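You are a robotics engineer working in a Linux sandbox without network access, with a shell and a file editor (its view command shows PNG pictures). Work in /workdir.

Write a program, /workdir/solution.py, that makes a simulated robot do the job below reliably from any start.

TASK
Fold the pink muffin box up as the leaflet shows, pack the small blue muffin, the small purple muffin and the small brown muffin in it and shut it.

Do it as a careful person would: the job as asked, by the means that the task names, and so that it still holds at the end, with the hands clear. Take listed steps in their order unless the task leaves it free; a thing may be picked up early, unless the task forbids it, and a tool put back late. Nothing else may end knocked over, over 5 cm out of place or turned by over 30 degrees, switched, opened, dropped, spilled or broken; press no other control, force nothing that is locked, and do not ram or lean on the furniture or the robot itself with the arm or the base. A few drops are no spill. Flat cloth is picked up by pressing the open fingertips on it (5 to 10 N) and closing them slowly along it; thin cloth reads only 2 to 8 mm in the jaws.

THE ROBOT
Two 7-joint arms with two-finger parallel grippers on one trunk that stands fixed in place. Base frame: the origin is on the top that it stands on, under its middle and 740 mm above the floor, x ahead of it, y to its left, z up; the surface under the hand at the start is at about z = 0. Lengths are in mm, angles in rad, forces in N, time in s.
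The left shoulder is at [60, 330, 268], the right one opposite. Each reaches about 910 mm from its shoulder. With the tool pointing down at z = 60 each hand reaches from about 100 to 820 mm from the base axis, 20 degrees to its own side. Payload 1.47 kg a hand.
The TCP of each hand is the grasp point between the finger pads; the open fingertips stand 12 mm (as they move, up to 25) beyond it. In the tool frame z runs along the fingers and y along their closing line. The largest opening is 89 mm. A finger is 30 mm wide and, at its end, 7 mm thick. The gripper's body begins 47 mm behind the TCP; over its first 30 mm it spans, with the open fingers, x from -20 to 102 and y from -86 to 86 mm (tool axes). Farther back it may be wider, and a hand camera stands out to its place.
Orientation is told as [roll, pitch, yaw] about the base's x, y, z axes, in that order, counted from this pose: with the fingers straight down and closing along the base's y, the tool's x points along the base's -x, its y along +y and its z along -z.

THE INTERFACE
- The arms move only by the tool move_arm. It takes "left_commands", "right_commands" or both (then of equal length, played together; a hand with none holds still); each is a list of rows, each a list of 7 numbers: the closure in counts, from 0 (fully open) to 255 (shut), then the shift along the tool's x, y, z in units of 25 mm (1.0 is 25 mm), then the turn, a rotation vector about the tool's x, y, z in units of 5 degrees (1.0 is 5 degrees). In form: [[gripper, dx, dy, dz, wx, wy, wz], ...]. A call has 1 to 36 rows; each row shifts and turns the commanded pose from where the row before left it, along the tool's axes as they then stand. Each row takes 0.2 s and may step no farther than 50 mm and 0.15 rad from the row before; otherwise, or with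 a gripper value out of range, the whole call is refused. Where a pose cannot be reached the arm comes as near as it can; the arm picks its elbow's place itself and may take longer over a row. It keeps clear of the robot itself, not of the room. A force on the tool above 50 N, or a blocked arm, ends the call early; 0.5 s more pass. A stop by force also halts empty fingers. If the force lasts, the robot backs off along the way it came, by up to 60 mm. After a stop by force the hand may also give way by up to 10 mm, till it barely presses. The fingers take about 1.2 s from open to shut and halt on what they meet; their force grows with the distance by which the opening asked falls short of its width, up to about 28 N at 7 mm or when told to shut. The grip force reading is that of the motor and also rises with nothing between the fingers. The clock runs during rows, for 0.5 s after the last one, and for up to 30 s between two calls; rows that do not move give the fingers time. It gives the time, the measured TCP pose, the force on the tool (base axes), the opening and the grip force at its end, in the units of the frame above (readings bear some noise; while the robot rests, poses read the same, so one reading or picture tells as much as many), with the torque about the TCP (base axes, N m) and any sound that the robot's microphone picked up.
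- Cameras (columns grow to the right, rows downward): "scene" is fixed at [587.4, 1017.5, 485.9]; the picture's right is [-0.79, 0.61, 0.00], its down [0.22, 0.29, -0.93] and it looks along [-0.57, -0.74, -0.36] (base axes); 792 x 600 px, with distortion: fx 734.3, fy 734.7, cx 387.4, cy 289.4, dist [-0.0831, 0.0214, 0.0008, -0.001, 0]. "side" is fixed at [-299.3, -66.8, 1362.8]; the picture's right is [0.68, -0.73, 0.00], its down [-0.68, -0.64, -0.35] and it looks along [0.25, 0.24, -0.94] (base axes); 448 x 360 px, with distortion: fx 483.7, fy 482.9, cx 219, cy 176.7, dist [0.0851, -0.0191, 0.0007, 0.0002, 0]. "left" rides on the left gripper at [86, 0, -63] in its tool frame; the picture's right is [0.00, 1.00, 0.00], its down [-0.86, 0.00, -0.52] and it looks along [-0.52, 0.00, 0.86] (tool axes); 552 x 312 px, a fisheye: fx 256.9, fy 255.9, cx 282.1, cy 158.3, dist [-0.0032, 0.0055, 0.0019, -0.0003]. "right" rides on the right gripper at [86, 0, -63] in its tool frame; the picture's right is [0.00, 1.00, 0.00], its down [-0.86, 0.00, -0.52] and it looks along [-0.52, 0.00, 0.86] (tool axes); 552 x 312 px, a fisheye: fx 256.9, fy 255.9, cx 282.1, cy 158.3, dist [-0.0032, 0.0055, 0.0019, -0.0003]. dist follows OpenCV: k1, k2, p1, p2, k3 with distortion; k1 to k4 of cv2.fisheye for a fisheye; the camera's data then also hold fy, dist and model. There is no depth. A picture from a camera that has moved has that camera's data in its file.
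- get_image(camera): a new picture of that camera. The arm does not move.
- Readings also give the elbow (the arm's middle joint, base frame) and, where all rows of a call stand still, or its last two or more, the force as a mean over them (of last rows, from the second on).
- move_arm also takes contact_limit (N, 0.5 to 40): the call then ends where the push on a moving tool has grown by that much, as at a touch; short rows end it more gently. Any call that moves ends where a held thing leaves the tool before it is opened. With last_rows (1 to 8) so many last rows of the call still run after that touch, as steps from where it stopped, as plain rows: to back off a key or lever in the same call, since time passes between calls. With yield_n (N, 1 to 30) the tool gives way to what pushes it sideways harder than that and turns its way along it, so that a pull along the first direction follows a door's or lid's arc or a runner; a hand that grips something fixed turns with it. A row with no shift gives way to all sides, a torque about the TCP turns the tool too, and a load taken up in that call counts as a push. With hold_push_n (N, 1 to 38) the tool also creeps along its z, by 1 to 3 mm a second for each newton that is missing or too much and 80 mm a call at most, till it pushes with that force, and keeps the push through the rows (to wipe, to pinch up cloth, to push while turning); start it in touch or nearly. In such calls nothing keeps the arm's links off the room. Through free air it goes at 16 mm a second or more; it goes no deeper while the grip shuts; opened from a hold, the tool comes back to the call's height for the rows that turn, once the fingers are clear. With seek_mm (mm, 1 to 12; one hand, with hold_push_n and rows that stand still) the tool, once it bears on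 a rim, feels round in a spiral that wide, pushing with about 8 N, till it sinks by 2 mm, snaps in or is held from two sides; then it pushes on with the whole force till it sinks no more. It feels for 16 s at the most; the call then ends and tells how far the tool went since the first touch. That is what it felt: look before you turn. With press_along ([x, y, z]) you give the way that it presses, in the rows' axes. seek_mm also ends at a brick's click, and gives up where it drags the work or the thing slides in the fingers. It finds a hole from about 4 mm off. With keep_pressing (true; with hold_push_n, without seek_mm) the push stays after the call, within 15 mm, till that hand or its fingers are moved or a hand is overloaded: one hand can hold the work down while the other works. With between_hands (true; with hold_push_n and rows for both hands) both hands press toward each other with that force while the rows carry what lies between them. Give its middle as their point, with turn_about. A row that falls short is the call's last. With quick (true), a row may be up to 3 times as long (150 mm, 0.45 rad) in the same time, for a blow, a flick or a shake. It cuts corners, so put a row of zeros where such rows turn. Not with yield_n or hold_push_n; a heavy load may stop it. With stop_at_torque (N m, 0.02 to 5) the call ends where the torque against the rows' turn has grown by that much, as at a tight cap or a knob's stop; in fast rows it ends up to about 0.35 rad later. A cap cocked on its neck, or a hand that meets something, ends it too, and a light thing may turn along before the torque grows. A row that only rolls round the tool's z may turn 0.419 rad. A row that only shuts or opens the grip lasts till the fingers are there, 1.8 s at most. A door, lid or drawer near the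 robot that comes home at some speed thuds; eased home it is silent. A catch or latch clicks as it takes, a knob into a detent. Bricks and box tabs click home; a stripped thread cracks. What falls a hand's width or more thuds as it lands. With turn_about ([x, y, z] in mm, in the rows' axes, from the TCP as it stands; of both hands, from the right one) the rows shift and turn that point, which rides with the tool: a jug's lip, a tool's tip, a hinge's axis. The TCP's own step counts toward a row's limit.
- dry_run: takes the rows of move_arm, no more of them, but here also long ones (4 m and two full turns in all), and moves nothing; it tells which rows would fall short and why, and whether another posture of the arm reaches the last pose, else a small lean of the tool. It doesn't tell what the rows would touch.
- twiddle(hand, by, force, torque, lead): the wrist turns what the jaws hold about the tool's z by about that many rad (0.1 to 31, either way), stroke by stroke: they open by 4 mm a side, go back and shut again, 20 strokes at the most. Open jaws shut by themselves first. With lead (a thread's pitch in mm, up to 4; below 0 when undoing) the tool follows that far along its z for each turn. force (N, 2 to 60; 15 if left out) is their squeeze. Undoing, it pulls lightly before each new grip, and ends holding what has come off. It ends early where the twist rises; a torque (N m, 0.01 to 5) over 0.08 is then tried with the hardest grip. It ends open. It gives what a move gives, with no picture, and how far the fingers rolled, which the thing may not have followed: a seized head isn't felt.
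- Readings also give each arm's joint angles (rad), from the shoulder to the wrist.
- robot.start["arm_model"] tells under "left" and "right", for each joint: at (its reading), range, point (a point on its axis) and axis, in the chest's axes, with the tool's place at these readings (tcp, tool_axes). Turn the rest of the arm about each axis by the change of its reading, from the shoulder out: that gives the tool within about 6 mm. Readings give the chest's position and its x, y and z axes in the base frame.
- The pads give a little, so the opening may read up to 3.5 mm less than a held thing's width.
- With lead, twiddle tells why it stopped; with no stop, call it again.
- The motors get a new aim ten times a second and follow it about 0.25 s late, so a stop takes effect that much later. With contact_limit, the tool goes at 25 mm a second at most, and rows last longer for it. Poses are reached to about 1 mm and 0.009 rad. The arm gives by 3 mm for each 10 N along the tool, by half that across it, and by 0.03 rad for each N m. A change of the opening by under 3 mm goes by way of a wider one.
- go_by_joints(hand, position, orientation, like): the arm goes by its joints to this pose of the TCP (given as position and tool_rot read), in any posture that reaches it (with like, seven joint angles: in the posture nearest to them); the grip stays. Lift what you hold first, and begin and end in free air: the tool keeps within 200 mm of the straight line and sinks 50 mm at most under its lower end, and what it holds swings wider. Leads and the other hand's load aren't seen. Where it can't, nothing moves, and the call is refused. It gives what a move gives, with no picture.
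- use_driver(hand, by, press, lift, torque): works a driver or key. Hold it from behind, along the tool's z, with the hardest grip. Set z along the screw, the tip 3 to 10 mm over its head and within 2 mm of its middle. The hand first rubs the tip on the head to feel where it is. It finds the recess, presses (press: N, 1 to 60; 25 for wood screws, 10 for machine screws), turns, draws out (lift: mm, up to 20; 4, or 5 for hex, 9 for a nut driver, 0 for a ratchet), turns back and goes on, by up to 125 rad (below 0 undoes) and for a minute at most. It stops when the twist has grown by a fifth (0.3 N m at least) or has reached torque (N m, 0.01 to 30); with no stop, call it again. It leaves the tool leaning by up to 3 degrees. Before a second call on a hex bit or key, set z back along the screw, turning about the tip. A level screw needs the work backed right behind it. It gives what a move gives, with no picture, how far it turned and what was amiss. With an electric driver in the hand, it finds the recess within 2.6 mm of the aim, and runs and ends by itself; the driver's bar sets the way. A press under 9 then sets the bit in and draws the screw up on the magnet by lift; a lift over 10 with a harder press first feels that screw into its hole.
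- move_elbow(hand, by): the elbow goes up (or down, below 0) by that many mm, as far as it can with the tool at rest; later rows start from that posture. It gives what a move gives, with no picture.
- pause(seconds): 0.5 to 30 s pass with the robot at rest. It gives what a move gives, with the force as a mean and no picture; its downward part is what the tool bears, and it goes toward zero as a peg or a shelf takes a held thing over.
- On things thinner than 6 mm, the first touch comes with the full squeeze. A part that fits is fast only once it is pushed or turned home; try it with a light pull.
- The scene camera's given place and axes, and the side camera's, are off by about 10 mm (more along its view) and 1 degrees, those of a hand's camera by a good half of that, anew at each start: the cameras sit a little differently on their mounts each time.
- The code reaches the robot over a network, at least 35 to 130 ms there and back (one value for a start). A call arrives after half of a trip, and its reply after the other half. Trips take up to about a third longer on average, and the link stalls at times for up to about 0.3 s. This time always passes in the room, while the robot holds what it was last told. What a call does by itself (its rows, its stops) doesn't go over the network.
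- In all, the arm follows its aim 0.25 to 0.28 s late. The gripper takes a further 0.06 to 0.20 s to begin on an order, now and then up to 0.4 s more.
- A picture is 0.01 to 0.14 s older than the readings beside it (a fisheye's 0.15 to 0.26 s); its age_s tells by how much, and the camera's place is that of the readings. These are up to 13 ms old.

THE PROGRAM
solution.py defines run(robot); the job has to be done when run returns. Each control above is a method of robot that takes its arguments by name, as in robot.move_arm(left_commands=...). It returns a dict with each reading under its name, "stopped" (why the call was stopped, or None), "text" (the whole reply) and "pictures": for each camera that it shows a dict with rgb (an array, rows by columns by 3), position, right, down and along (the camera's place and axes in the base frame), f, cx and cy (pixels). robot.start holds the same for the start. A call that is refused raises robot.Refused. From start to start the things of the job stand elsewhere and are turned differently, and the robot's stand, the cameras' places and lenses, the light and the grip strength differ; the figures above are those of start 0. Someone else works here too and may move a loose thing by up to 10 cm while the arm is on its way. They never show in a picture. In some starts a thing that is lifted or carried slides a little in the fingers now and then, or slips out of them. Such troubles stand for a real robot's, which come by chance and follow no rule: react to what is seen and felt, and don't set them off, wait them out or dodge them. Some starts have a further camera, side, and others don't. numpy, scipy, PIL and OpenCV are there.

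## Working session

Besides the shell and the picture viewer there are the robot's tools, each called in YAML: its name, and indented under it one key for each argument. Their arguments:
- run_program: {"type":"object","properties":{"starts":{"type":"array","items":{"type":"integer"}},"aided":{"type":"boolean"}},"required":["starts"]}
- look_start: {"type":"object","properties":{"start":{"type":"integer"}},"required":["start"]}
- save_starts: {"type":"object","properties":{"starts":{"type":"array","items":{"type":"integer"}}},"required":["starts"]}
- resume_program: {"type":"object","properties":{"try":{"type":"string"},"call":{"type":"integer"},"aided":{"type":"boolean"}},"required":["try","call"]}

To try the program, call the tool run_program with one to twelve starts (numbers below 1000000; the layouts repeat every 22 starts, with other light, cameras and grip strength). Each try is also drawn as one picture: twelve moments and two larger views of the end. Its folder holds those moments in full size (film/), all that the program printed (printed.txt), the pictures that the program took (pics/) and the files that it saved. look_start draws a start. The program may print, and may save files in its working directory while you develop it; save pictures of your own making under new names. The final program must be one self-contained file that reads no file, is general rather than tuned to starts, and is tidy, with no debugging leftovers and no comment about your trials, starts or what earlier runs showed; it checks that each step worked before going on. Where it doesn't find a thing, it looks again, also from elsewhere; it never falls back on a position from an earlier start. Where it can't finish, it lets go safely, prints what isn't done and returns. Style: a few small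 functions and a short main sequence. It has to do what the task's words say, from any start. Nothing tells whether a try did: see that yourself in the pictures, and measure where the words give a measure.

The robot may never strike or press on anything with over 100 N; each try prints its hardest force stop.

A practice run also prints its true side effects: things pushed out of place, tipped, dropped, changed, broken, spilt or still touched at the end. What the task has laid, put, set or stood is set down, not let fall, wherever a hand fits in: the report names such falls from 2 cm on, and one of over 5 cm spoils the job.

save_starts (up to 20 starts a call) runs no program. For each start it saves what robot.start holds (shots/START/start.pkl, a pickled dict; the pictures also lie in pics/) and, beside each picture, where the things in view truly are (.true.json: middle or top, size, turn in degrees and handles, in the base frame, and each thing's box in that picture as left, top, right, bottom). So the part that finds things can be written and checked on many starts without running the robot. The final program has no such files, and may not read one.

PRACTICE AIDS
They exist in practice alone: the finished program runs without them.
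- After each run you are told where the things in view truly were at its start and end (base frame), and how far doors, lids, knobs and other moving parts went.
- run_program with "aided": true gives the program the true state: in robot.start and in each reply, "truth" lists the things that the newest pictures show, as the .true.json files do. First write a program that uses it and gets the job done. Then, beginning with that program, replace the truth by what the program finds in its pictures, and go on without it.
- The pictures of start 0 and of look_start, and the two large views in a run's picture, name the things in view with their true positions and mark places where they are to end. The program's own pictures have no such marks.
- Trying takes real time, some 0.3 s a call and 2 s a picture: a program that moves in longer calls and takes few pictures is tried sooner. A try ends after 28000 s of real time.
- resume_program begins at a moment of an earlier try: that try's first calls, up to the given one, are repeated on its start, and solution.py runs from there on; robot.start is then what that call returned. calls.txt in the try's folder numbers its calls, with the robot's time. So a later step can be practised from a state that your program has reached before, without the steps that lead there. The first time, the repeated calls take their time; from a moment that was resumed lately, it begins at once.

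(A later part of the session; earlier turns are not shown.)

```bash
cd /workdir && cat sol/c_fold.py
```

```text
# ----------------------------------------------------------------- folding
# A crease is a Frame on the fold line whose u points out along the flat panel.

def lift_panel(hand, crease, length, yaw):
    """Push on a flat panel's edge with the fingers' narrow side, so that friction carries it up.

    The first pass only gives the edge some height; the second has a safe hold and stays on it.
    Returns the crease where it was felt.
    """
    def at(u, z, lean=0):
        return crease.pose(u + 15, 0, z, yaw, (lean, 0))

    def reach():
        return crease.local(fingertips(hand.pose))[0] - 15

    def arc(angle):
        out, up = unit(angle)
        return crease.way(out, 0, up) * (length - 1)

    def seat(z, force):
        for _ in range(4):
            if not hand.feel(at(length - 17, z), limit=3.5, step=1.2):
                return False
            if hand.press(crease.way(-1, 0), force) or z > 1:
                return True
            hand.move(at(reach() + 1.5, z), rest=1)
        return False

    def swing(first, last, force, slope):
        felt = crease.part(reach() - length * unit(first)[0], 0)
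        angles = np.linspace(first, last, int((last - first) / 3) + 1)[1:]
        hand.push(-arc(slope), force, *[shifted(hand.aim, arc(a) - arc(first)) for a in angles], rest=1)
        return felt if np.linalg.norm(hand.force) > 2 else None

    hand.move(at(length + 9, 95), at(length + 9, 10), at(length + 9, 4))
    for _ in range(5):
        hand.move(at(length + 8, 1), rest=1)
        hand.move(at(length + 7, 0.5), rest=1)
        lifted = seat(0.5, 11) and swing(1, 42, 11, 12)
        hand.move(at(length + 10, fingertips(hand.pose)[2] + 3), at(length + 10, 8), at(length + 8, 3.5), step=14, rest=1)
        felt = lifted and seat(3.5, 7) and swing(17, 50, 7, 0)
        if felt:
            hand.move(shifted(at(0.25 * length, 0.7 * length, 10), felt.origin - crease.origin), step=5)
            return felt
        hand.move(at(length + 10, fingertips(hand.pose)[2] + 3), at(length + 10, 4), step=14)
    raise Trouble("a panel did not come up with the finger")


def fold_panel(hand, crease, length, yaw, turn, top, now):
    """Raise a panel, unless it stands up now, and bend it to the angle top, for it springs back by half."""
    def at(angle, stage=None):
        out, up = unit(angle)
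        lean = np.interp(stage or angle, (60, 150), (10, 22))
        radius = length - np.interp(stage or angle, (100, 140), (13, 9))
        above = 1.5 + 12 * max(0, -unit(angle + lean)[1])
        return crease.pose(radius * out + above * up, 0, 1.5 + radius * up - above * out, turn, (lean, 0), edge=-6)

    if now < 22:
        crease = lift_panel(hand, crease, length, yaw)
    hand.move(crease.pose(length + 20, 0, 0.75 * length, yaw, (5, 0)), step=15)
    hand.fly(crease.pose(length + 16, 0, 0.5 * length, turn, (5, 0)))
    hand.move(crease.pose(length + 6, 0, 8, turn, (10, 0), edge=-6),
              *[at(a) for a in np.linspace(25, top, 18)], step=10, rest=2)
    if np.linalg.norm(hand.force) < 1.5:
        raise Trouble("a panel is not under the finger")
    for _ in range(7):
        short = (at(top) - hand.pose)[:3]
        if short[2] > -1.5:
            break
        room = (42 - np.linalg.norm(hand.force)) / 4
        back = [shifted(hand.aim, -6 * normal(short))] if room < 1 else []
        hand.move(*back, shifted(hand.aim, normal(short) * min(np.linalg.norm(short), 4, room)), step=4, rest=1)
    back = [at(a, stage=180) for a in np.linspace(top, top / 2, 8)[1:]]
    hand.move(*back, shifted(at(top / 2, stage=80), crease.way(18, 0, 8)), step=12)
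    hand.move(crease.pose(length - 5, 0, 110, turn))
    return crease


def fold_beside(left, right, box, side, u, v, length, top, now):
    """Fold a panel at the box's far (1) or near (-1) side: the left hand holds, the right one folds."""
    yaw, lean = 90 * (1 - side), (-22 * side, 0)
    left.fly(box.pose(-15 * side, v + 27, 130, yaw, lean))
    left.hold_down(box, -7 * side, v + 27, yaw, 29, brace=(4 * side, 0), lean=lean)
    right.fly(box.pose(side * (u + length - 15), v - 75, 110, -90 + 45 * side),
              box.pose(side * (u + length + 24), v - 25, 100, -yaw))
    fold_panel(right, box.part(side * u, v - 25, yaw), length, -yaw, -90, top, now)
    left.rise()
    left.fly(shifted(left.aim, box.way(0, 130, 60)))
    right.rise(150)
    right.straighten()


def fold_side(left, right, box, name):
    fold_beside(left, right, box, SIDES[name], 76.5, 20, 51, 164, box.angles[name + " side"])


def fold_wing(left, right, box, name):
    fold_beside(left, right, box, SIDES[name], 72, -188, 43.5, 174, box.angles[name + " wing"])


def fold_ear(hand, box, side, end, yaw, lean=0):
    """Sweep an ear round with one finger, then pinch it against its side wall."""
    def at(angle, room=0):
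        along, across = unit(angle)
        offset = 1.5 + room + 6.5 * abs(along) + 15 * abs(across)
        pad = 83 - 35 * across + offset * along
        opening = max(np.interp(angle, (20, 70, 100, 170), (70, 100, 100, 78)) - pad, 0)
        tilt = np.interp(angle, (-40, 70), (lean, 0))
        v = 78 + 35 * along + offset * across
        return box.pose(side * (pad + opening / 2), end * v, 12, yaw, (tilt, 0), opening)

    hand.move(shifted(at(-55, 7), 85 * UP), at(-55, 7))
    hand.move(*[at(a) for a in np.linspace(-50, 170, 23)], step=10, rest=4)
    if hand.pose[6] < 7:
        raise Trouble("an ear is not between the fingers")
    free = box.pose(side * 50, end * 42, 12, yaw, opening=76)
    hand.move(free, step=3, rest=2)
    hand.move(shifted(free, 85 * UP))


def fold_ears(left, right, box):
    left.fly(box.pose(0, 160, 110, 90))
    left.hold_down(box, 0, 160, 90, 15)
    right.fly(box.pose(0, -110, 110, -90))
    fold_ear(right, box, -1, -1, -90, lean=12)
    fold_ear(right, box, 1, -1, -90)
    left.rise()
    right.fly(box.pose(30, -150, 110, -270))
    right.hold_down(box, 30, -150, -270, 15)
    left.fly(box.pose(100, 110, 110, 90))
    fold_ear(left, box, 1, 1, 90)
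    fold_ear(left, box, -1, 1, 90)
    right.rise()


def pull_front_wall_up(hand, crease):
    """Take the inner wall, which stands up from the flat front wall, and lift the front wall by it."""
    def at(angle, opening=0, depth=26):
        lean = min(angle, 20)
        u, z = 58 * unit(angle) + depth * unit(90 + lean)
        return crease.pose(u, 0, z + 1.5, 180, (-lean, 0), opening)

    hand.move(at(0, 44, 90), at(0, 44))
    hand.move(at(0), rest=4)
    if not 0.5 < hand.pose[6] < 8:
        raise Trouble("the inner wall is not between the fingers")
    hand.move(*map(at, range(5, 71, 5)), rest=1)
    hand.move(at(70, 40), rest=2)
    hand.move(shifted(at(70, 70), crease.way(30, 0, 35)))


def roll_inner_wall(hand, crease):
    """Stand the front wall up with one finger and curl the inner wall over the ears with the other."""
    def jaw(u, z, opening, lean):
        return crease.pose(u, 0, z, 180, (lean, 0), opening, edge=opening / 2)

    def curl(angle, lean):
        inward, down = unit(angle)
        opening = (2.5 + 35 * inward + 1.5 * down) / unit(lean)[0]
        return jaw(2.5, 59.5 - 35 * down + 1.5 * inward - opening * unit(lean)[1], opening, lean)

    hand.move(jaw(72, 100, 76, 30), jaw(72, 18, 76, 30))
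    hand.move(*[jaw(3 + 44 * unit(a)[0], 44 * unit(a)[1] - 1, 72, np.interp(a, (35, 90), (30, 45)))
                for a in range(30, 91, 6)], rest=1)
    hand.move(curl(-25, 45), step=4, rest=2)
    hand.move(curl(0, 33), curl(20, 22), curl(40, 10), step=4, turn=3, rest=2)
    hand.move(curl(55, 3), curl(70, 0), curl(82, 0), step=2, turn=3, rest=2)
    hand.move(shifted(jaw(1.5, 20, 9, 0), 0, opening=0), rest=4)
    if hand.pose[6] > 14:
        raise Trouble("the inner wall did not go down")


def lock_tabs(left, right, crease):
    """The right hand presses the wall's top flat; the left one pinches the tabs over their slots and lets them sink."""
    def astride(opening, z=16):
        return box.pose(u, 83 - max(opening, 9.4) / 2, z, 180, (20, 0), opening)

    box = crease.part(-81.5, 0, -90)
    u = -crease.local(left.pose[:3])[1]
    left.move(shifted(left.aim, 0, opening=16), rest=2)
    left.move(astride(15), step=3, turn=4)
    right.rise()
    right.fly(box.pose(-20, -70, 125, -225), box.pose(-40, -70, 125, -160), box.pose(-70, -70, 125, -90))
    right.move(box.pose(-85, 20, 110, -90, (-25, 0)))
    right.touch_down(box, u - 65, 76, -90, (-25, 0), z=56)
    right.press(-UP, 30)
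    right.push(-UP, 37, keep_pressing=True)
    for opening in (7, 0, 0):
        left.move(astride(opening), rest=3)
        left.move(astride(14), rest=3)
        if left.clicks + right.clicks > 1:
            break
    right.move(box.pose(u - 75, 76, 100, -90, (-25, 0)), box.pose(-85, 20, 110, -90, (-25, 0)),
               box.pose(0, -100, 130, -90))
    left.move(box.pose(u, 72, 16, 180, (20, 0), 30), rest=3)
    left.move(box.pose(u + 10, 60, 45, 180, (20, 0), 80), rest=1)
    left.move(box.pose(u + 30, 70, 120, 180, (20, 0), 80))


def fold_front(left, right, box):
    left.fly(box.pose(0, 211, 110, 90))
    right.fly(box.pose(10, -65, 110, -270, (0, -18)))
    right.hold_down(box, 0, -58, -270, 29, brace=(0, 4), lean=(0, -18))
    crease = box.part(0, 81.5, 90)
    if box.angles["front wall"] < 20:
        crease = fold_panel(left, crease.part(57.5, 0), 50.5, 90, 180, 170, box.angles["inner wall"]).part(-57.5, 0)
        pull_front_wall_up(left, crease)
    else:
        left.fly(crease.pose(90, 0, 130, 180))
    roll_inner_wall(left, crease.part(0, -15))
    lock_tabs(left, right, crease)


def carry(hand, box, goal):
    """Slide the box to goal by its far wall."""
    hand.fly(box.pose(78, 0, 110, 90, opening=50))
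    hand.move(box.pose(78, 0, 22, 90, opening=50))
    hand.move(box.pose(76.5, 0, 22, 90), step=3, rest=5)
    if not 0.5 < hand.pose[6] < 14:
        raise Trouble("no wall of the box is between the fingers")
    hand.move(goal.pose(76.5, 0, 22, 90), step=14, turn=2, rest=2)
    hand.move(shifted(hand.aim, 0, opening=30), rest=3)
    hand.rise()


def fold_flap(left, right, box):
    left.fly(box.pose(0, -190, 120, 270, (0, 20)))
    left.hold_down(box, 0, -200, 270, 29, brace=(0, -4), lean=(0, 20))
    right.fly(box.pose(0, -353, 110, -270))
    fold_panel(right, box.part(0, -285.5, -90), 43.5, -270, -180, 132, box.angles["flap"])
    left.rise()


# ----------------------------------------------------------------- the lid

def behind_lid(box, angle):
    """The right hand's pose on the lid's outside: up to 90 degrees the back wall rises, then the lid bends."""
    back, up = unit(angle)
    height, radius = (1.5, np.interp(angle, (40, 80), (182, 170))) if angle < 90 else (52.5, np.interp(angle, (110, 150), (119, 112)))
    lean = np.interp(angle, (20, 80, 170), (32, 10, 20))
    above = 1.5 + 12 * max(0, -unit(angle + lean)[1])
    hinge = box.part(0, -82, -90)
    return hinge.pose(radius * back + above * up, 0, height + radius * up - above * back, -180, (lean, 0), edge=-6)


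def sweep_lid(right, box, first, last):
    angles = np.linspace(first, last, int(abs(last - first) / 5) + 2)
    right.move(*[behind_lid(box, a) for a in angles], step=18, rest=1)


def get_behind_lid(right, box, angle):
    """Come down behind the lid's end and slide the fingers under it."""
    under = behind_lid(box, angle)
    right.fly(box.pose(0, -335, 170, -180))
    right.move(shifted(under, box.way(0, -65, 0)), under, step=30)


def raise_back_wall(left, right, box):
    """Lift the lid by its flap, then get behind it and stand the back wall up."""
    def at(angle, opening=0, away=0):
        back, up = unit(angle)
        lean = 0.55 * angle
        v, z = 205 * np.array([-back, up]) + (14 + away) * unit(90 - lean)
        return box.pose(0, v - 82, z + 1.5, -180, (0, lean), opening)

    left.fly(box.pose(0, 30, 120, 270, (0, 20)))
    left.hold_down(box, 0, 25, 270, 15, lean=(0, 20))
    right.fly(at(0, 76, 80))
    right.move(at(0, 76))
    right.move(at(0), rest=6)
    if not 0.5 < right.pose[6] < 8:
        raise Trouble("the lid's flap is not between the fingers")
    right.move(*map(at, range(4, 69, 4)), *map(at, range(62, 31, -6)), rest=1)
    right.move(at(32, 60), rest=3)
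    right.move(at(32, 60, 60))
    get_behind_lid(right, box, 10)
    sweep_lid(right, box, 10, 100)
    sweep_lid(right, box, 100, 40)
    right.move(box.pose(0, -290, 120, -180, (0, 0)), box.pose(0, -320, 170, -180))
    left.rise()


def on_lid(box, tilt, radius, lean, opening):
    """The right hand's forward finger bears on the lid, which stands open by tilt."""
    ahead, up = unit(tilt)
    above = 1.5 + 3.5 * abs(unit(lean - tilt)[1])
    return box.part(0, -82, -90).pose(above * up - radius * ahead, 0, 52.5 + radius * up + above * ahead,
                                      -180, (lean, 0), opening, edge=-opening / 2 - 3.5)


def shut_lid(left, right, box):
    """The right hand brings the lid over; the left one keeps the box from sliding, then tucks the flap in."""
    def front(v, z, lean):
        return box.pose(0, v + 15 * unit(lean)[0], z - 15 * unit(lean)[1], 270, (0, lean), 56)

    def astride(tilt, radius=76):
        return on_lid(box, tilt, radius, tilt + 11, 85)

    def lower(*poses, limit=12):
        if right.feel(*poses, limit=limit, step=4):
            raise Trouble("the lid catches on the box")

    left.fly(front(100, 120, 30))
    left.move(front(94, 38, 30), front(83, 38, 30), step=20)
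    get_behind_lid(right, box, 25)
    sweep_lid(right, box, 25, 120)
    lower(*[behind_lid(box, a) for a in range(125, 146, 5)])
    right.move(on_lid(box, 35, 98, 24, 30), on_lid(box, 35, 62, 30, 85), step=8, rest=2)
    lower(astride(33, 64), astride(28, 72), astride(24))
    left.move(front(125, 45, 25), front(122, 72, 0))
    left.move(front(85, 63, 0), step=4)
    left.move(front(67, 62, 12), step=4, rest=1)
    lower(*map(astride, (21, 18, 15)), limit=20)
    left.move(front(70, 64, 20), step=2, turn=3)
    lower(*map(astride, (12, 10, 8)), limit=20)
    left.move(front(80, 68, 20), front(110, 110, 20), step=10)
    lower(astride(5), limit=20)
    right.feel(*map(astride, range(4, -3, -1)), limit=10)
    right.move(right.aim, rest=2)
    right.move(astride(8, 70), step=3, rest=1)
    right.rise(150)


# ------------------------------------------------------------- the muffins

def over_muffin(place, z, opening):
    """Near its own base the left hand leans outward, so that the arm need not fold up."""
    x, y = place[:2] - SHOULDERS["left"][:2]
    bearing = np.degrees(np.arctan2(y, x))
    lean = np.degrees(np.arcsin(np.clip((225 - np.hypot(x, y)) / 270, 0, 0.5)))
    yaw = bearing + 180 if lean > 5 else max(bearing + 180, 160)
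    return BASE.pose(*place[:2], z, yaw, lean * unit(yaw - 180), opening)


def pick_muffin(left, colour, place):
    """Close in on a muffin by sight and lift it."""
    left.swing_to(over_muffin(place, 120, 82))
    for _ in range(5):
        seen = find_muffins(left.look()).get(colour)
        if seen is None:
            raise Trouble(f"the {colour} muffin is not where it was")
        centred, place = np.linalg.norm(seen - place) < 5 and fingertips(left.pose)[2] < 80, seen
        if centred:
            break
        left.move(over_muffin(place, 66, 82), step=20, rest=1)
    left.move(over_muffin(place, 46, 82), step=20)
    if left.feel(over_muffin(place, 16, 82), limit=4, step=5):
        raise Trouble(f"a finger came down on something beside the {colour} muffin")
    left.move(over_muffin(place, 16, 46), rest=4)
    left.move(shifted(left.aim, 70 * UP), step=20)


def free_spot(taken):
    """A place in the box, with the hand's yaw, that is clear of the muffins in it."""
    def room(spot):
        return min([np.linalg.norm(spot[:2] - other) for other in taken] + [59])

    return max(np.array([(32, 22, 180), (-32, 22, 180), (0, -33, 90), (42, -28, 180), (-42, -28, 180), (0, 30, 90),
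                         (45, 0, 180), (-45, 0, 180)]), key=room)


def set_muffin(left, box, u, v, yaw):
    def check_hold():
        if not 47.5 < left.pose[6] < 62:
            raise Trouble("no muffin is between the fingers")

    lean = np.hypot(*left.aim[4:6]) * unit(yaw - 180)
    check_hold()
    left.swing_to(box.pose(u, v, 88, yaw, lean, 46))
    check_hold()
    left.move(box.pose(u, v, 56, yaw, lean, 46), step=15)
    left.feel(box.pose(u, v, 11, yaw, lean, 46), limit=2.5, step=3)
    left.move(shifted(left.aim, 0, opening=61), rest=3)
    left.rise(110)


# --------------------------------------------------- making room on the table

def push_leaflet(hand, leaflet):
    """Push the leaflet's stand away by its foot."""
    x, y, _ = leaflet.origin
    hand.move(*[BASE.pose(x - 44, y, z, 0, opening=80) for z in (290, 20)])
    hand.move(BASE.pose(max(x - 44, 470), y, 20, 0, opening=80), step=18)
    hand.feel(BASE.pose(502, y, 20, 0, opening=80), limit=5, step=5)
    hand.move(BASE.pose(400, y, 110, 0, opening=80))


def pull_leaflet(hand, leaflet, home):
    """Hook the fingers behind the leaflet's top edge and draw it home."""
    def hook(frame, u, z):
        return frame.pose(u, 0, z, 0, (-30, 0), 70)

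    hand.move(hook(leaflet, 156, 290), step=30)
    hand.feel(hook(leaflet, 174, 280), hook(leaflet, 174, 250), limit=10, step=5)
    hand.move(hook(home, 186, 250), step=14, turn=2)
    hand.move(hook(home, 196, 252), hook(home, 196, 300))


def drag_blank(hand, box, goal):
    """One stroke toward the goal with the open fingertips pressed on the blank. Returns how far they went."""
    way = goal.origin - box.origin
    along = box.axes.T @ normal(way)
    u, v, _ = -35 * along
    yaw = (np.degrees(np.arctan2(along[1], along[0])) + 90) % 180 - 90
    if hand.name == "left":
        v, yaw = max(v, -115 - box.origin[1]), yaw + 180 * (yaw < 30)
    else:
        yaw -= 180 * (yaw > 30)
    u = max(u, (165 - box.point(0, v)[0]) / box.axes[0, 0])
    hand.touch_down(box, u, v, yaw, opening=70)
    start = hand.pose[:2]
    end = start + normal(way)[:2] * min(1.15 * np.linalg.norm(way), (112 - u) / 0.35, 230)
    for _ in range(5):
        hand.move(shifted(hand.aim, -2.2 * UP))
        if not hand.feel(np.r_[end, hand.aim[2:]], limit=14, step=5):
            break
    hand.move(shifted(hand.aim, 20 * UP), step=10)
    return hand.pose[:2] - start


def push_box(left, box, x, y):
    """Push the shut box by its far wall until that is at x, and on the way toward y."""
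    left.fly(box.pose(99, 0, 110, 0, opening=70))
    left.move(box.pose(99, 0, 26, 0, opening=70))
    aside = 0.35 * (box.origin[0] + 76 - x)
    left.move(BASE.pose(x + 23, box.origin[1] + np.clip(y - box.origin[1], -aside, aside), 26, 0, opening=70),
              step=14, turn=2)
    left.move(shifted(left.aim, [10, 0, 0]), shifted(left.aim, [10, 0, 90]))
```

```bash
cd /workdir && cat sol/b_vision.py
```

```text
# ------------------------------------------------------------------ vision

SIDES = {"far": 1, "near": -1}


def across(*half):
    """The outline of a panel that lies on the blank's middle line, from its half."""
    return [(-half[0][0], half[0][1]), *half, *[(-u, v) for u, v in half[:0:-1]]]


def beside(name):
    """The panels on the side that is far from the robot or near to it."""
    ear = [(78, 78), (126, 78), (126, 118), (117, 137), (78, 137)]
    outlines = {"side": ("floor", [(76.5, -78), (76.5, 78), (127.5, 78), (127.5, -78)]),
                "front ear": (name + " side", ear),
                "back ear": (name + " side", [(u, -v) for u, v in ear]),
                "wing": ("lid", [(72, -139), (72, -280), (115.5, -264), (115.5, -192), (110, -172), (94, -150)])}
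    return {f"{name} {part}": (parent, [(SIDES[name] * u, v) for u, v in outline])
            for part, (parent, outline) in outlines.items()}


# Each panel with the one that it hangs on and its outline on the flat blank; the first edge is its crease.
PANELS = {
    "floor": (None, across((76.5, -81.5), (76.5, 81.5))),
    "front wall": ("floor", across((76.5, 81.5), (76.5, 132.5))),
    "wall top": ("front wall", across((74, 132.5), (74, 139.5))),
    "inner wall": ("wall top", across((73, 139.5), (70, 189))),
    "back wall": ("floor", across((76.5, -81.5), (76.5, -132.5))),
    "lid": ("back wall", across((72, -132.5), (72, -285.5))),
    "flap": ("lid", across((68, -285.5), (56, -329))),
    **beside("far"), **beside("near")}
CREASES = list(PANELS)[1:]
FLAT = np.zeros(len(CREASES))


class Box(Frame):
    """The box's frame with the angle of each crease."""

    def __init__(self, state):
        super().__init__(*state[:3])
        self.state, self.angles = state, dict(zip(CREASES, state[3:]))


def edge_points(corners, spacing=6):
    """Points all round an outline."""
    corners = np.array(corners, float)
    return np.vstack([np.linspace(a, b, int(np.linalg.norm(b - a) / spacing) + 1, endpoint=False)
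                      for a, b in zip(corners, np.roll(corners, -1, 0))])


FACES = {name: edge_points([(u, v, 1.5) for u, v in outline]) for name, (_, outline) in PANELS.items()}
HINGES = {name: normal((face[1] - face[0]) * (np.cross(face.mean(0) - face[0], UP) @ (face[1] - face[0])))
          for name, face in FACES.items()}


def box_faces(state, eye):
    """The outline of the face that each panel turns to the eye; state is x, y, yaw and the angle of each crease."""
    placed = {"floor": (turned(0, 0, state[2]), np.r_[state[:2], 0])}
    for name, angle in zip(CREASES, state[3:]):
        fold, hinge = turned(*angle * HINGES[name]), FACES[name][0]
        axes, origin = placed[PANELS[name][0]]
        placed[name] = axes @ fold, origin + axes @ (hinge - fold @ hinge)
    return [FACES[name] @ axes.T + origin + 1.5 * axes[:, 2] * np.tanh((eye - origin) @ axes[:, 2] / 20)
            for name, (axes, origin) in placed.items()]


def leaflet_face(place, margin=0):
    """The lower part of the leaflet's sloping board; place is the middle of its foot and its yaw."""
    foot, top = -margin, 100
    return [edge_points([Frame(*place).point(0.5 * s, side * (210 + margin), 0.866 * s)
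                         for s, side in ((foot, -1), (foot, 1), (top, 1), (top, -1))], 20)]


def morph(mask, operation, size):
    kernel = cv2.getStructuringElement(cv2.MORPH_ELLIPSE, (size, size))
    return cv2.morphologyEx(mask.astype(np.uint8), operation, kernel) > 0


def depth_in(mask):
    return cv2.distanceTransform(mask.astype(np.uint8), cv2.DIST_L2, cv2.DIST_MASK_PRECISE)


def sample(image, pixels):
    return map_coordinates(image.astype(np.float32), pixels.T[::-1], order=1)


class View:
    """A hand camera's picture, sorted by colour. mount corrects the camera's place by a shift and a turn."""

    def __init__(self, picture, mount):
        self.picture, self.mount, self.eye = picture, mount, np.array(picture["position"])
        self.axes = np.array([picture[axis] for axis in ("right", "down", "along")])
        light = cv2.GaussianBlur(picture["rgb"].astype(np.float32), (0, 0), 0.8)
        red, green, blue = np.log(light + 4).transpose(2, 0, 1)
        magenta, warmth, brightness = red + blue - 2 * green, red - blue, light.max(2)
        pink = (0.09 < magenta) & (magenta < 0.7) & (abs(warmth - 0.3) < 0.35) & (brightness > 15)
        warmth -= np.median(warmth[pink]) if pink.sum() > 500 else 0.3
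        self.pink = morph(morph(pink, cv2.MORPH_OPEN, 3), cv2.MORPH_CLOSE, 5)
        self.wood = morph((brightness > 30) & (magenta < 0.09) & (warmth > 0.02), cv2.MORPH_OPEN, 3) & ~self.pink
        self.white = (brightness > 45) & (warmth > -0.4) & ~self.pink & ~self.wood
        self.muffins = {"blue": (red - green < -0.2) & (blue - green > 0.1) & (brightness > 35),
                        "purple": (red - green > 0.1) & (blue - green > 0.28),
                        "brown": (red - green > 0.34) & (blue - green < -0.22)}

    def project(self, points):
        lens = self.picture
        x, y, z = ((points - self.eye) @ (turned(*self.mount[3:]) @ self.axes).T + self.mount[:3]).T
        radius = np.hypot(x, y) + 1e-9
        angle = np.arctan2(radius, z)
        scale = angle * np.polyval([*lens["dist"][::-1], 1], np.minimum(angle, 1.4) ** 2) / radius
        return np.c_[lens["cx"] + lens["f"] * scale * x, lens["cy"] + lens["fy"] * scale * y]

    def draw(self, faces):
        mask = np.zeros(self.pink.shape, np.uint8)
        pixels = np.round(16 * self.project(np.vstack(faces))).astype(np.int32)
        for outline in np.split(pixels, np.cumsum([len(face) for face in faces])[:-1]):
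            cv2.fillPoly(mask, [outline], 1, shift=4)
        return mask > 0

    def patches(self, mask, z):
        """The patches of a mask as they would lie on the table at this height: middle, area and width of each."""
        x, y = np.meshgrid(np.arange(-100, 620, 2), np.arange(-600, 800, 2))
        laid = sample(mask, self.project(np.c_[x.ravel(), y.ravel(), np.full(x.size, z)])).reshape(x.shape) > 0.5
        laid = morph(morph(laid, cv2.MORPH_CLOSE, 3), cv2.MORPH_OPEN, 5).astype(np.uint8)
        for outline in cv2.findContours(laid, cv2.RETR_EXTERNAL, cv2.CHAIN_APPROX_NONE)[0]:
            moments = cv2.moments(outline)
            middle = 2 * np.array([moments["m10"], moments["m01"]]) / max(moments["m00"], 1) + [x[0, 0], y[0, 0]]
            yield middle, 4 * moments["m00"], 4 * cv2.minEnclosingCircle(outline)[1]


def climb(score, state, steps, rounds):
    """Search along each number of the state in turn, with ever finer steps."""
    best = score(state)
    for halving in range(rounds):
        moves, better = np.diag(steps)[np.nonzero(steps)] / 2 ** halving, True
        while better:
            better = False
            for move in (*moves, *-moves):
                while (trial := score(state + move)) > best:
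                    state, best, better = state + move, trial, True
    return state


def outline_misfit(view, state):
    """A function of the state: how far the box's outline lies from the pink one, where that meets the table."""
    faces = box_faces(state, view.eye)
    pixels = view.project(np.vstack(faces))
    hidden = morph(~view.pink & ~view.wood, cv2.MORPH_OPEN, 5)
    hidden[[0, -1]] = hidden[:, [0, -1]] = True
    inside = depth_in(morph(view.draw(faces), cv2.MORPH_CLOSE, 7))
    used = (sample(inside, pixels) < 1.5) & (sample(depth_in(~hidden), pixels) > 5)
    distance = cv2.GaussianBlur(depth_in(~view.pink) - depth_in(view.pink), (0, 0), 1)
    return lambda tried: sample(distance, view.project(np.vstack(box_faces(tried, view.eye))[used]))


def refine(views, numbers, spread, state_of):
    """Nudge the numbers until the outline fits. Returns them and the share of the outline that does."""
    def misses_at(tried):
        return np.concatenate([misfit(state_of(tried)) for misfit in misfits])

    expected = numbers
    for scale in (6, 4, 3, 2, 1.5, 1.5, 1, 1):
        misfits = [outline_misfit(view, state_of(numbers)) for view in views]
        misses = misses_at(numbers)
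        slopes = np.array([(misses_at(numbers + nudge) - misses) / 0.1 for nudge in 0.1 * np.eye(len(numbers))])
        weighted = slopes * 0.3 / (1 + (misses / scale) ** 2)
        pull = weighted @ misses + (numbers - expected) / spread ** 2
        numbers = numbers - np.linalg.solve(weighted @ slopes.T + np.diag(1 / spread ** 2), pull)
    return numbers, np.sum(abs(misses_at(numbers)) < 2.5) / max(len(misses), 100)


def calibrate(views, place):
    """Correct the camera's mount, which the views share, from pictures of the flat blank."""
    def state_of(numbers):
        views[0].mount[:] = numbers[3:]
        return np.r_[numbers[:3], FLAT]

    return refine(views, np.r_[place, np.zeros(6)], np.array([50, 50, 20, 4, 4, 6, 0.6, 0.6, 0.6]), state_of)


def fit_box(views, guesses):
    """The state that best explains the pictures, searched from each guess, and how well it does."""
    def search(guess):
        def score(state):
            covered = sum(worth[view.draw(box_faces(state, view.eye))].sum() for view, worth in zip(views, worths))
            bends = abs(state - guess)[3:]
            return covered - 5 * bends.sum() - 50 * np.count_nonzero(bends) - (state[2] - guess[2]) ** 2

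        state = climb(score, guess, np.r_[32, 32, 8, FLAT], 4)
        state = climb(score, state, np.r_[8, 8, 2, FLAT + 40], 3)
        return score(state), state

    worths = [view.pink.astype(np.int8) - view.wood for view in views]
    state = max(map(search, guesses), key=lambda found: found[0])[1]
    return refine(views, state, np.r_[20, 20, 10, FLAT + 2], lambda numbers: numbers)


def find_blank(view):
    """The flat blank, which is the largest pink patch, or None."""
    middle, area, _ = max(view.patches(view.pink, 0), key=lambda patch: patch[1], default=(0, 0, 0))
    if area < 30000:
        return None
    state, share = fit_box([view], [np.r_[middle + (0, 55), 0, FLAT]])
    return Box(np.r_[state[:3], FLAT]) if share > 0.4 else None


def find_leaflet(view, guesses):
    """The place of the white board, which has the table or the blank round it, or None."""
    def score(place):
        board = view.draw(leaflet_face(place))
        border = view.draw(leaflet_face(place, 35)) & ~board
        if min(board.sum(), border.sum()) < 3000:
            return -1
        return ground[border].mean() - ground[board].mean()

    _, labels, stats, _ = cv2.connectedComponentsWithStats(view.pink.astype(np.uint8))
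    ground = view.wood | view.pink & (stats[:, cv2.CC_STAT_AREA] > 4000)[labels]
    place = max((climb(score, np.array(guess, float), [32, 32, 8], 5) for guess in guesses), key=score)
    if score(place) > 0.7 and view.white[view.draw(leaflet_face(place))].mean() > 0.4:
        return Frame(*place)
    return None


def find_muffins(view):
    """The place of each muffin in sight: a round patch of its colour and size."""
    found = {}
    for colour, mask in view.muffins.items():
        flaws = [(abs(np.log(max(area, 1) / 2100)) + 2 * abs(np.log(width / 55)), *middle)
                 for middle, area, width in view.patches(mask, 29)]
        if flaws and min(flaws)[0] < 0.9:
            found[colour] = np.array(min(flaws)[1:])
    return found
```

```bash
cd /workdir && cat dev/hook.py dev/mk dev/rep.py dev/ed.py
```

```text
# ================= dev instrumentation =================
import pickle, sys, os
np.set_printoptions(precision=1, suppress=True, linewidth=200)
Rot = Rotation; tipz = tip_reach; HANDS = ('left', 'right')
LOG = open('log.txt', 'w'); REC = open('rec.pkl', 'wb'); PICS = open('pics.pkl', 'wb')
def log(*a): print(*a, file=LOG, flush=True)
SHORT = {'back wall':'BW','front wall':'FW','inner wall':'IW','wall top':'WT','left back ear':'LBE','left front ear':'LFE','left side':'LS','right back ear':'RBE','right front ear':'RFE','right side':'RS','lid':'LID','lid flap':'FL','left lid wing':'LW','right lid wing':'RW'}
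def truth(r): return {t['name'].replace('pink muffin box', 'B').strip(): t for t in r.get('truth', [])}
def rpy2R(r): return Rot.from_euler('xyz', r).as_matrix() @ TOOL_DOWN
def R2rpy(R): return Rot.from_matrix(R @ TOOL_DOWN).as_euler('xyz')
class Spy:
    Refused = None
    def __init__(s, robot):
        s.r = robot; s.start = s.last = robot.start; s.n = 0; s.Refused = robot.Refused; s.seen = {}; s.T = truth(s.last); s.check = True; s.clicked = False
        m = robot.start.get('arm_model') or pickle.load(open('/workdir/shots/0/start.pkl', 'rb'))['arm_model']
        s.arms = {h: Arm(h, m[h]) for h in HANDS}
    def state(s, r):
        T = truth(r); s.T.update(T); b = T.get('B'); S = {}
        if b: S['B'] = '(%.0f,%.0f y%.1f%s)' % (*b['centre'][:2], b['yaw'] % 360 - 180, ' t%.0f' % b['tilt'] if b['tilt'] > 1 else '')
        for n, t in sorted(T.items()):
            if 'now' in t: S[SHORT.get(n[2:], n)] = '%.0f' % (t['now'] if abs(t['now']) > 1.5 else 0); s.seen.setdefault(SHORT.get(n[2:], n), '0')
            elif 'small' in n: S[n.split()[1][:2]] = '(%.0f,%.0f,%.0f%s)' % (*t['centre'], ' t%.0f' % t['tilt'] if t['tilt'] > 4 else '')
            elif 'leaflet' in n: S['leaf'] = '(%.0f,%.0f y%.0f%s)' % (*t['centre'][:2], t['yaw'], ' t%.0f' % t['tilt'] if t['tilt'] > 1 else '')
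        out = ' '.join(k + v for k, v in S.items() if s.seen.get(k) != v); s.seen.update(S); return out
    def tag(s):
        f = sys._getframe(2)
        while f and (f.f_code.co_name in ('play', 'move', 'feel', 'push', 'press', 'move_arm', 'get_image', 'done', 'move_both', 'picture', 'fly', 'look', 'attempt')): f = f.f_back
        return f.f_code.co_name
    def done(s, r, what):
        s.n += 1; s.last = r if 'left_position' in r else s.last
        pickle.dump((s.n, {k: v for k, v in r.items() if k != 'pictures'}), REC); REC.flush()
        st = (r.get('stopped') or '').replace('the force on the tool changed by as much as was asked', 'TOUCH').replace('stopped in ', '').split('; the comm')[0].replace(' (right hand)', '').replace(' (left hand)', '').replace('the held thing left the tool', 'LEFT')
        s.clicked |= 'click' in r.get('text', '')
        extra = ' '.join(l for l in r.get('text', '').split('\n') if 'sound' in l or 'short by' in l or 'hear' in l or 'leant' in l or 'click' in l or 'thud' in l)
        log(' '.join(('#%d %s %s %s | %s %s' % (s.n, s.tag(), what, st, s.state(r), extra)).split()))
        return r
    def move_arm(s, **kw):
        P = {}
        for h in HANDS:
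            if kw.get(h + '_commands'):
                p, R = np.array(s.last[h + '_position']), rpy2R(s.last[h + '_tool_rot']); P[h] = []
                for r in kw[h + '_commands']:
                    p = p + R @ (np.array(r[1:4]) * 25); R = R @ Rot.from_rotvec(np.radians(r[4:]) * 5).as_matrix(); P[h].append((p, R, WIDEST * (1 - r[0] / 255)))
        if s.check:
            g = path_gap(s, P)
            if g[0] < 20: log('  GAP %.0f' % g[0], g[1], g[2], 'row', g[3])
        r = s.r.move_arm(**kw); what = ''
        for h in P:
            q = read_pose(r, h, 0); F = np.array(r.get(h + '_mean force', r[h + '_wrist_force']))
            what += '%s%s w%.0f%s ' % (h[0].upper(), fingertips(q).round(1), q[6], ' F%s' % F.round().astype(int) if np.linalg.norm(F) > 1.7 else '')
        return s.done(r, what)
    def go_by_joints(s, **kw):
        h = kw['hand']; q = np.degrees(s.last[h + '_joint angles']).round()
        try: r = s.r.go_by_joints(**kw)
        except s.Refused as e: log('REFUSED', e); raise
        return s.done(r, 'joints %s %s -> %s' % (h, q, np.degrees(r[h + '_joint angles']).round()))
    def get_image(s, camera):
        r = s.done(s.r.get_image(camera=camera), 'pic ' + camera); p = dict(r['pictures'].get(camera, {}))
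        if p:
            p['rgb'] = cv2.imencode('.png', np.ascontiguousarray(p['rgb']))[1]
            pickle.dump(dict(n=s.n, camera=camera, tag=s.tag(), pic=p, T=dict(s.T), read={k: v for k, v in s.last.items() if k not in ('pictures', 'truth', 'arm_model')}), PICS); PICS.flush()
        return r
    def pause(s, seconds): return s.done(s.r.pause(seconds=seconds), 'pause')
_TN = {c: 'B ' + c.replace('far', 'left').replace('near', 'right').replace('wing', 'lid wing').replace('flap', 'lid flap') for c in CREASES}
_run, _fit, _print, _fl, _fm, _cal = run, fit_box, print, find_leaflet, find_muffins, calibrate
def print(*a, **k):
    if 'file' not in k: log('PRINT', *a); SPY.T and SPY.get_image('scene')
    _print(*a, **k)
def fit_box(views, guesses):
    st, q = _fit(views, guesses); T = SPY.T
    if 'B' in T:
        b = T['B']; tr = np.array([*b['centre'][:2], b['yaw'] % 360 - 180] + [T.get(_TN[c], {}).get('now', 0) for c in CREASES]); e = st - tr
        bad = {c: '%.0f/%.0f' % (a, t) for c, a, t in zip(CREASES, st[3:], tr[3:]) if abs(a - t) > 5}
        log('  SEE%s' % ('!' if abs(e[:2]).max() > 4 or abs(e[2]) > 1.5 or bad or q < 0.85 else ''), st[:3], 'err', e[:3], 'q%.2f' % q, bad or '')
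    else: log('  SEE%s' % ('!' * int(q < 0.85)), st[:3], st[3:].round().astype(int), 'q%.2f' % q)
    return st, q
def find_leaflet(view, guesses):
    f = _fl(view, guesses); log('  LEAF', f and np.r_[f.point(96, 0)[:2], f.yaw - 90]); return f
def find_muffins(view):
    f = _fm(view); log('  MUF', {c: (p - SPY.T.get('small %s muffin' % c, dict(centre=[0, 0]))['centre'][:2]) for c, p in f.items()}); return f
def calibrate(views, state):
    n, q = _cal(views, state); log('  CAL', n, 'q%.2f' % q); return n, q
def run(robot):
    global SPY
    SPY = Spy(robot); _run(SPY); log('END', SPY.last.get('clock'))
def rodr(a, t):
    K = np.array([[0, -a[2], a[1]], [a[2], 0, -a[0]], [-a[1], a[0], 0]]); return np.eye(3) + np.sin(t) * K + (1 - np.cos(t)) * K @ K
class Arm:
    def __init__(s, h, m):
        CH = np.array([0, 0, 267.8]); s.h = h
        s.at = np.array(m['at']); s.rng = np.array(m['range']); s.pt = np.array(m['point']) + CH
        s.ax = np.array(m['axis']); s.ax /= np.linalg.norm(s.ax, axis=1)[:, None]
        s.tcp = np.array(m['tcp']) + CH; s.R = Rot.from_matrix(np.array(m['tool_axes']).T).as_matrix()
    def fk(s, q):
        R = np.eye(3); t = np.zeros(3); P = []; A = []
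        for i in range(7):
            P.append(R @ s.pt[i] + t); A.append(R @ s.ax[i])
            Q = rodr(s.ax[i], q[i] - s.at[i]); t = R @ (s.pt[i] - Q @ s.pt[i]) + t; R = R @ Q
        return R @ s.tcp + t, R @ s.R, np.array(P), np.array(A)
    def ik(s, q, p, R, it=60, q0=None, k=0.0):
        q = np.array(q, float)
        for _ in range(it):
            pp, RR, P, A = s.fk(q)
            e = np.r_[(p - pp) / 300, Rot.from_matrix(R @ RR.T).as_rotvec()]
            J = np.vstack([np.cross(A, pp - P).T / 300, A.T])
            Ji = J.T @ np.linalg.inv(J @ J.T + 1e-5 * np.eye(6))
            d = Ji @ e
            if q0 is not None: d = d + k * (np.eye(7) - Ji @ J) @ (q0 - q)
            n = np.abs(d).max(); q += d * min(1, 0.15 / max(n, 1e-9))
            if n < 1e-4: break
        return q
    def posture(s, p, R):
        d = p - 150 * R[:, 2] - s.pt[0]; az = np.arctan2(d[1], d[0]); yaw = np.arctan2(-R[1, 0], -R[0, 0])
        sg = s.ax[0][2] > 0
        q7 = (np.pi + (az - yaw) * (1 if sg else -1) + np.pi) % (2 * np.pi) - np.pi
        q0 = np.array([az if sg else -az, 0, 0, 2.3, 0, 0.8, q7])
        return s.ik(q0, p, R, q0=q0, k=0.3)
from scipy.spatial.distance import cdist
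def _box(x0,x1,y0,y1,z0,z1,s=16):
    g=[np.linspace(a,b,max(2,int(np.ceil((b-a)/s))+1)) for a,b in ((x0,x1),(y0,y1),(z0,z1))]
    P=np.stack(np.meshgrid(*g,indexing='ij'),-1); m=np.zeros(P.shape[:3],bool)
    m[[0,-1]]=True; m[:,[0,-1]]=True; m[:,:,[0,-1]]=True
    return P[m]
_FIX=np.vstack([_box(-26,26,-51,51,-95,-47),_box(-35,35,-46,46,-150,-95),_box(-50,-30,-18,18,-115,-70),_box(73,110,-14,14,-104,-67),_box(35,75,-5,5,-125,-100),_box(-10,10,38,52,-175,-157)])
def cloud(p,R,w,P=None):
    "spheres (x,y,z,r) of a hand and, with the joints' points P, of its arm"
    F=[]; w=max(w,0)
    for s in (1,-1):
        F+=[_box(-15,15,w/2,w/2+7,tipz(w)-12,tipz(w))*[1,s,1],_box(-15,15,w/2,w/2+15,tipz(w)-50,tipz(w)-12)*[1,s,1],_box(-10,10,40,52+34*(w/89)**0.6,-95,-55)*[1,s,1]]
    H=np.vstack([_FIX]+F); S=[np.c_[H@R.T+p,np.zeros(len(H))]]
    S.append(np.array([[*(p+R[:,2]*z),40] for z in (-165,-190,-215,-245)]))
    if P is not None:
        side=normal(np.cross(UP,P[3]-P[1]) if abs(P[3]-P[1])[:2].max()>40 else np.cross(UP,P[5]-P[1]))*75
        for a,c,r in ((P[1]-side,P[1]+side,48),(P[5],p-R[:,2]*247,50),(P[3],P[5],58),(P[1],P[2],62),(P[1]*[1,1,0],P[1],55)):
            S.append(np.array([[*(a+(c-a)*t),r] for t in np.linspace(0,1,8)]))
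    return np.vstack(S)
def gap(A,B):
    D=cdist(A[:,:3],B[:,:3])-A[:,3:]-B[:,3]
    i,j=np.unravel_index(D.argmin(),D.shape); return D[i,j],A[i],B[j]
def path_gap(b,poses):
    q={h:np.array(b.last[h+'_joint angles']) for h in HANDS}; best=(1e9,); n=max(map(len,poses.values())); C={}
    for i in sorted({*range(0,n,2),n-1}):
        for h in HANDS:
            if h in poses:
                p,R,w=poses[h][i]; q[h]=b.arms[h].ik(q[h],p,R,it=12)
            elif h in C: continue
            else: p,R,w=np.array(b.last[h+'_position']),rpy2R(b.last[h+'_tool_rot']),b.last[h+'_grip_width']
            C[h]=cloud(p,R,w,b.arms[h].fk(q[h])[2])
        g=gap(C['left'],C['right'])
        if g[0]<best[0]: best=(*g,i)
    return best
#!/bin/bash
# dev/mk -> instrumented build; dev/mk final -> the plain program
cd /workdir; if [ "$1" = final ]; then cat sol/*.py > solution.py; else cat sol/*.py dev/hook.py > solution.py; fi; python3 -m py_compile solution.py; python3 -m pyflakes solution.py 2>/dev/null | head
"""python3 dev/rep.py RUN [-v]: what went other than planned in each try"""
import sys, glob, re
for d in sorted(glob.glob('/workdir/runs/%s*' % sys.argv[1])):
    try: L = open(d + '/log.txt').read().split('\n')
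    except OSError: print(d[14:], 'no log:', open(d + '/printed.txt').read()[-600:]); continue
    print('==', d[14:], next((l for l in L if l.startswith('END')), 'NO END'))
    last = ''
    for l in L:
        if l.startswith('#'): last = l
        if re.search(r'PRINT|SEE!|REFUSED|passed its|blocked|thud|None' + ('|SEE|CAL|MUF|LEAF' if '-v' in sys.argv else ''), l) or re.search(r'muffin.*LEFT', l) or re.search(r'GAP (-|\d |1[0-3])', l): print('  ', last[:24] if not l.startswith('#') else '', l[:170])
    t = open(d + '/printed.txt').read()
    if 'Traceback' in t or 'Error' in t: print(t[-800:])
import re
def sub(path, a, b):
    s=open(path).read(); assert a in s, (path, a[:60]); open(path,'w').write(s.replace(a,b,1))
def body(path, name, new):
    s=open(path).read(); m=re.search(r'^def %s\(.*?(?=^def |^# ---|^class |\Z)'%name, s, re.S|re.M); open(path,'w').write(s[:m.start()]+new.strip('\n')+'\n\n\n'+s[m.end():])
A='/workdir/sol/a_motion.py'; B='/workdir/sol/b_vision.py'; C='/workdir/sol/c_fold.py'; D='/workdir/sol/d_main.py'; P='/workdir/dev/pre.py'; H='/workdir/dev/hook.py'; F='/workdir/dev/f1.py'
```

```bash
cd /workdir && ls dev dev/sol052 runs | tail -80 && cat dev/sol052/d_main.py 2>/dev/null | head -150; cat runs/053_start0/log.txt | head -60
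```

```text
023_start0
024_start0
025_start0
026_start0
027_start0
028_start0
029_start0
030_start0
031_start0
032_start0
033_start0
033_start3
034_start0
035_start0
035_start3
035_start6
036_start0
036_start3
037_start0
038_start0
039_start0
039_start3
040_start0
040_start3
041_start3
042_start0
042_start3
043_start0
043_start3
044_start0
045_start0
045_start3
045_start6
046_start0
046_start3
047_start0
047_start3
048_start0
048_start1
048_start12
048_start3
048_start5
048_start6
048_start7
048_start9
049_start0
049_start1
049_start12
049_start3
049_start5
049_start6
049_start7
049_start9
050_start0
050_start1
050_start12
050_start16
050_start2
050_start3
050_start4
050_start5
050_start6
050_start7
050_start9
051_start0
051_start1
051_start12
051_start3
051_start5
051_start6
051_start7
051_start9
052_start0
052_start1
052_start12
052_start5
052_start6
052_start9
053_start0
053_start5
#1 rise R[387.9 52.7 290.5] w89 | B(194,155 y-4.0) leaf(417,121 y-92) bl(206,473,21) br(42,537,21) pu(121,497,21)
#2 rise L[ 68.3 729.8 290.1] w89 |
#3 swing_to L[280.4 520.3 291.1] w0 |
#4 survey_muffins pic left |
  MUF {'blue': array([-1.7,  7.2]), 'purple': array([-2.3,  6.1])}
#5 rise L[280.7 520.6 301.8] w0 |
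#6 swing_to L[400.1 430.5 288.7] w0 |
#7 go_by_joints joints left [-35. -25. 15. 126. 6. 78. -23.] -> [-16. -24. -0. 127. -0. 78. -16.] |
#8 survey_muffins pic left |
  MUF {'blue': array([-2.5, 10.1]), 'brown': array([-1.2,  5.8])}
#9 find_things R[279.9 54.2 289. ] w0 |
#10 find_things pic right |
  LEAF [414.  115.5 -91.5]
  SEE [192.1 152.8  -4.1] err [-1.9 -2.2 -0.1] q1.00 
#11 push_leaflet R[273.2 116.2 19.4] w80 |
#12 push_leaflet R[469.4 118.5 21.5] w80 | leaf(572,124 y-90)
#13 push_leaflet R[477.6 119.2 20.4] w80 row 4: TOUCH | leaf(583,125 y-90)
#14 push_leaflet R[399.9 115.8 111.5] w80 |
#15 see_leaflet R[473. 119.3 288.1] w70 | right hand out of reach, approached as far as the arm can: row 3 (row 3: the arm is stretched; short by 12.0 mm and 0.017 rad)
#16 see_leaflet pic right |
  LEAF [581. 118. -90.]
#17 see_blank R[234.7 93.5 197. ] w0 |
#18 go_by_joints joints right [ 35. 13. 21. 105. 20. 81. -130.] -> [ 44. 12. 11. 105. 22. 81. -131.] |
#19 see_blank pic right |
  SEE! [194.5 152.   -4.3] err [ 0.5 -3.  -0.3] q1.00 {'near side': '8/-0'}
  GAP -7 [ 80.9 258.  267.8  48. ] [ 97.8 232.4 240.8   0. ] row 6
#20 touch_down R[192.9 151. 129.3] w53 | right hand out of reach, approached as far as the arm can: row 6 (row 6: the arm would meet the other arm; short by 11.0 mm and 0.07 rad)
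PRINT Stopped: the right hand cannot reach its place. Not done: make room, calibrate camera, fold sides, fold ears, fold front, fold lid flaps, raise back wall, pack muffins, shut lid, put leaflet back
#21 print pic scene |
  GAP 13 [ 80.9 258.  267.8  48. ] [129.2 222.3 256.4   0. ] row 0
#22 let_go R[193.2 151. 132.1] w67 |
  GAP 12 [ 80.9 258.  267.8  48. ] [126.9 222.1 254.4   0. ] row 0
#23 rise R[193.1 151.2 134.3] w67 | right hand out of reach, approached as far as the arm can: row 1 (row 1: the arm would meet the other arm; short by 8.0 mm and 0.0 rad)
  GAP 12 [ 80.9 258.  267.8  48. ] [128.8 222.2 258.8   0. ] row 0
#24 let_go L[399.8 430.5 288.5] w0 |
  GAP 12 [ 80.9 258.  267.8  48. ] [128.8 222.4 258.7   0. ] row 0
#25 rise L[399.5 430.3 298.5] w0 |
END 38.7
```

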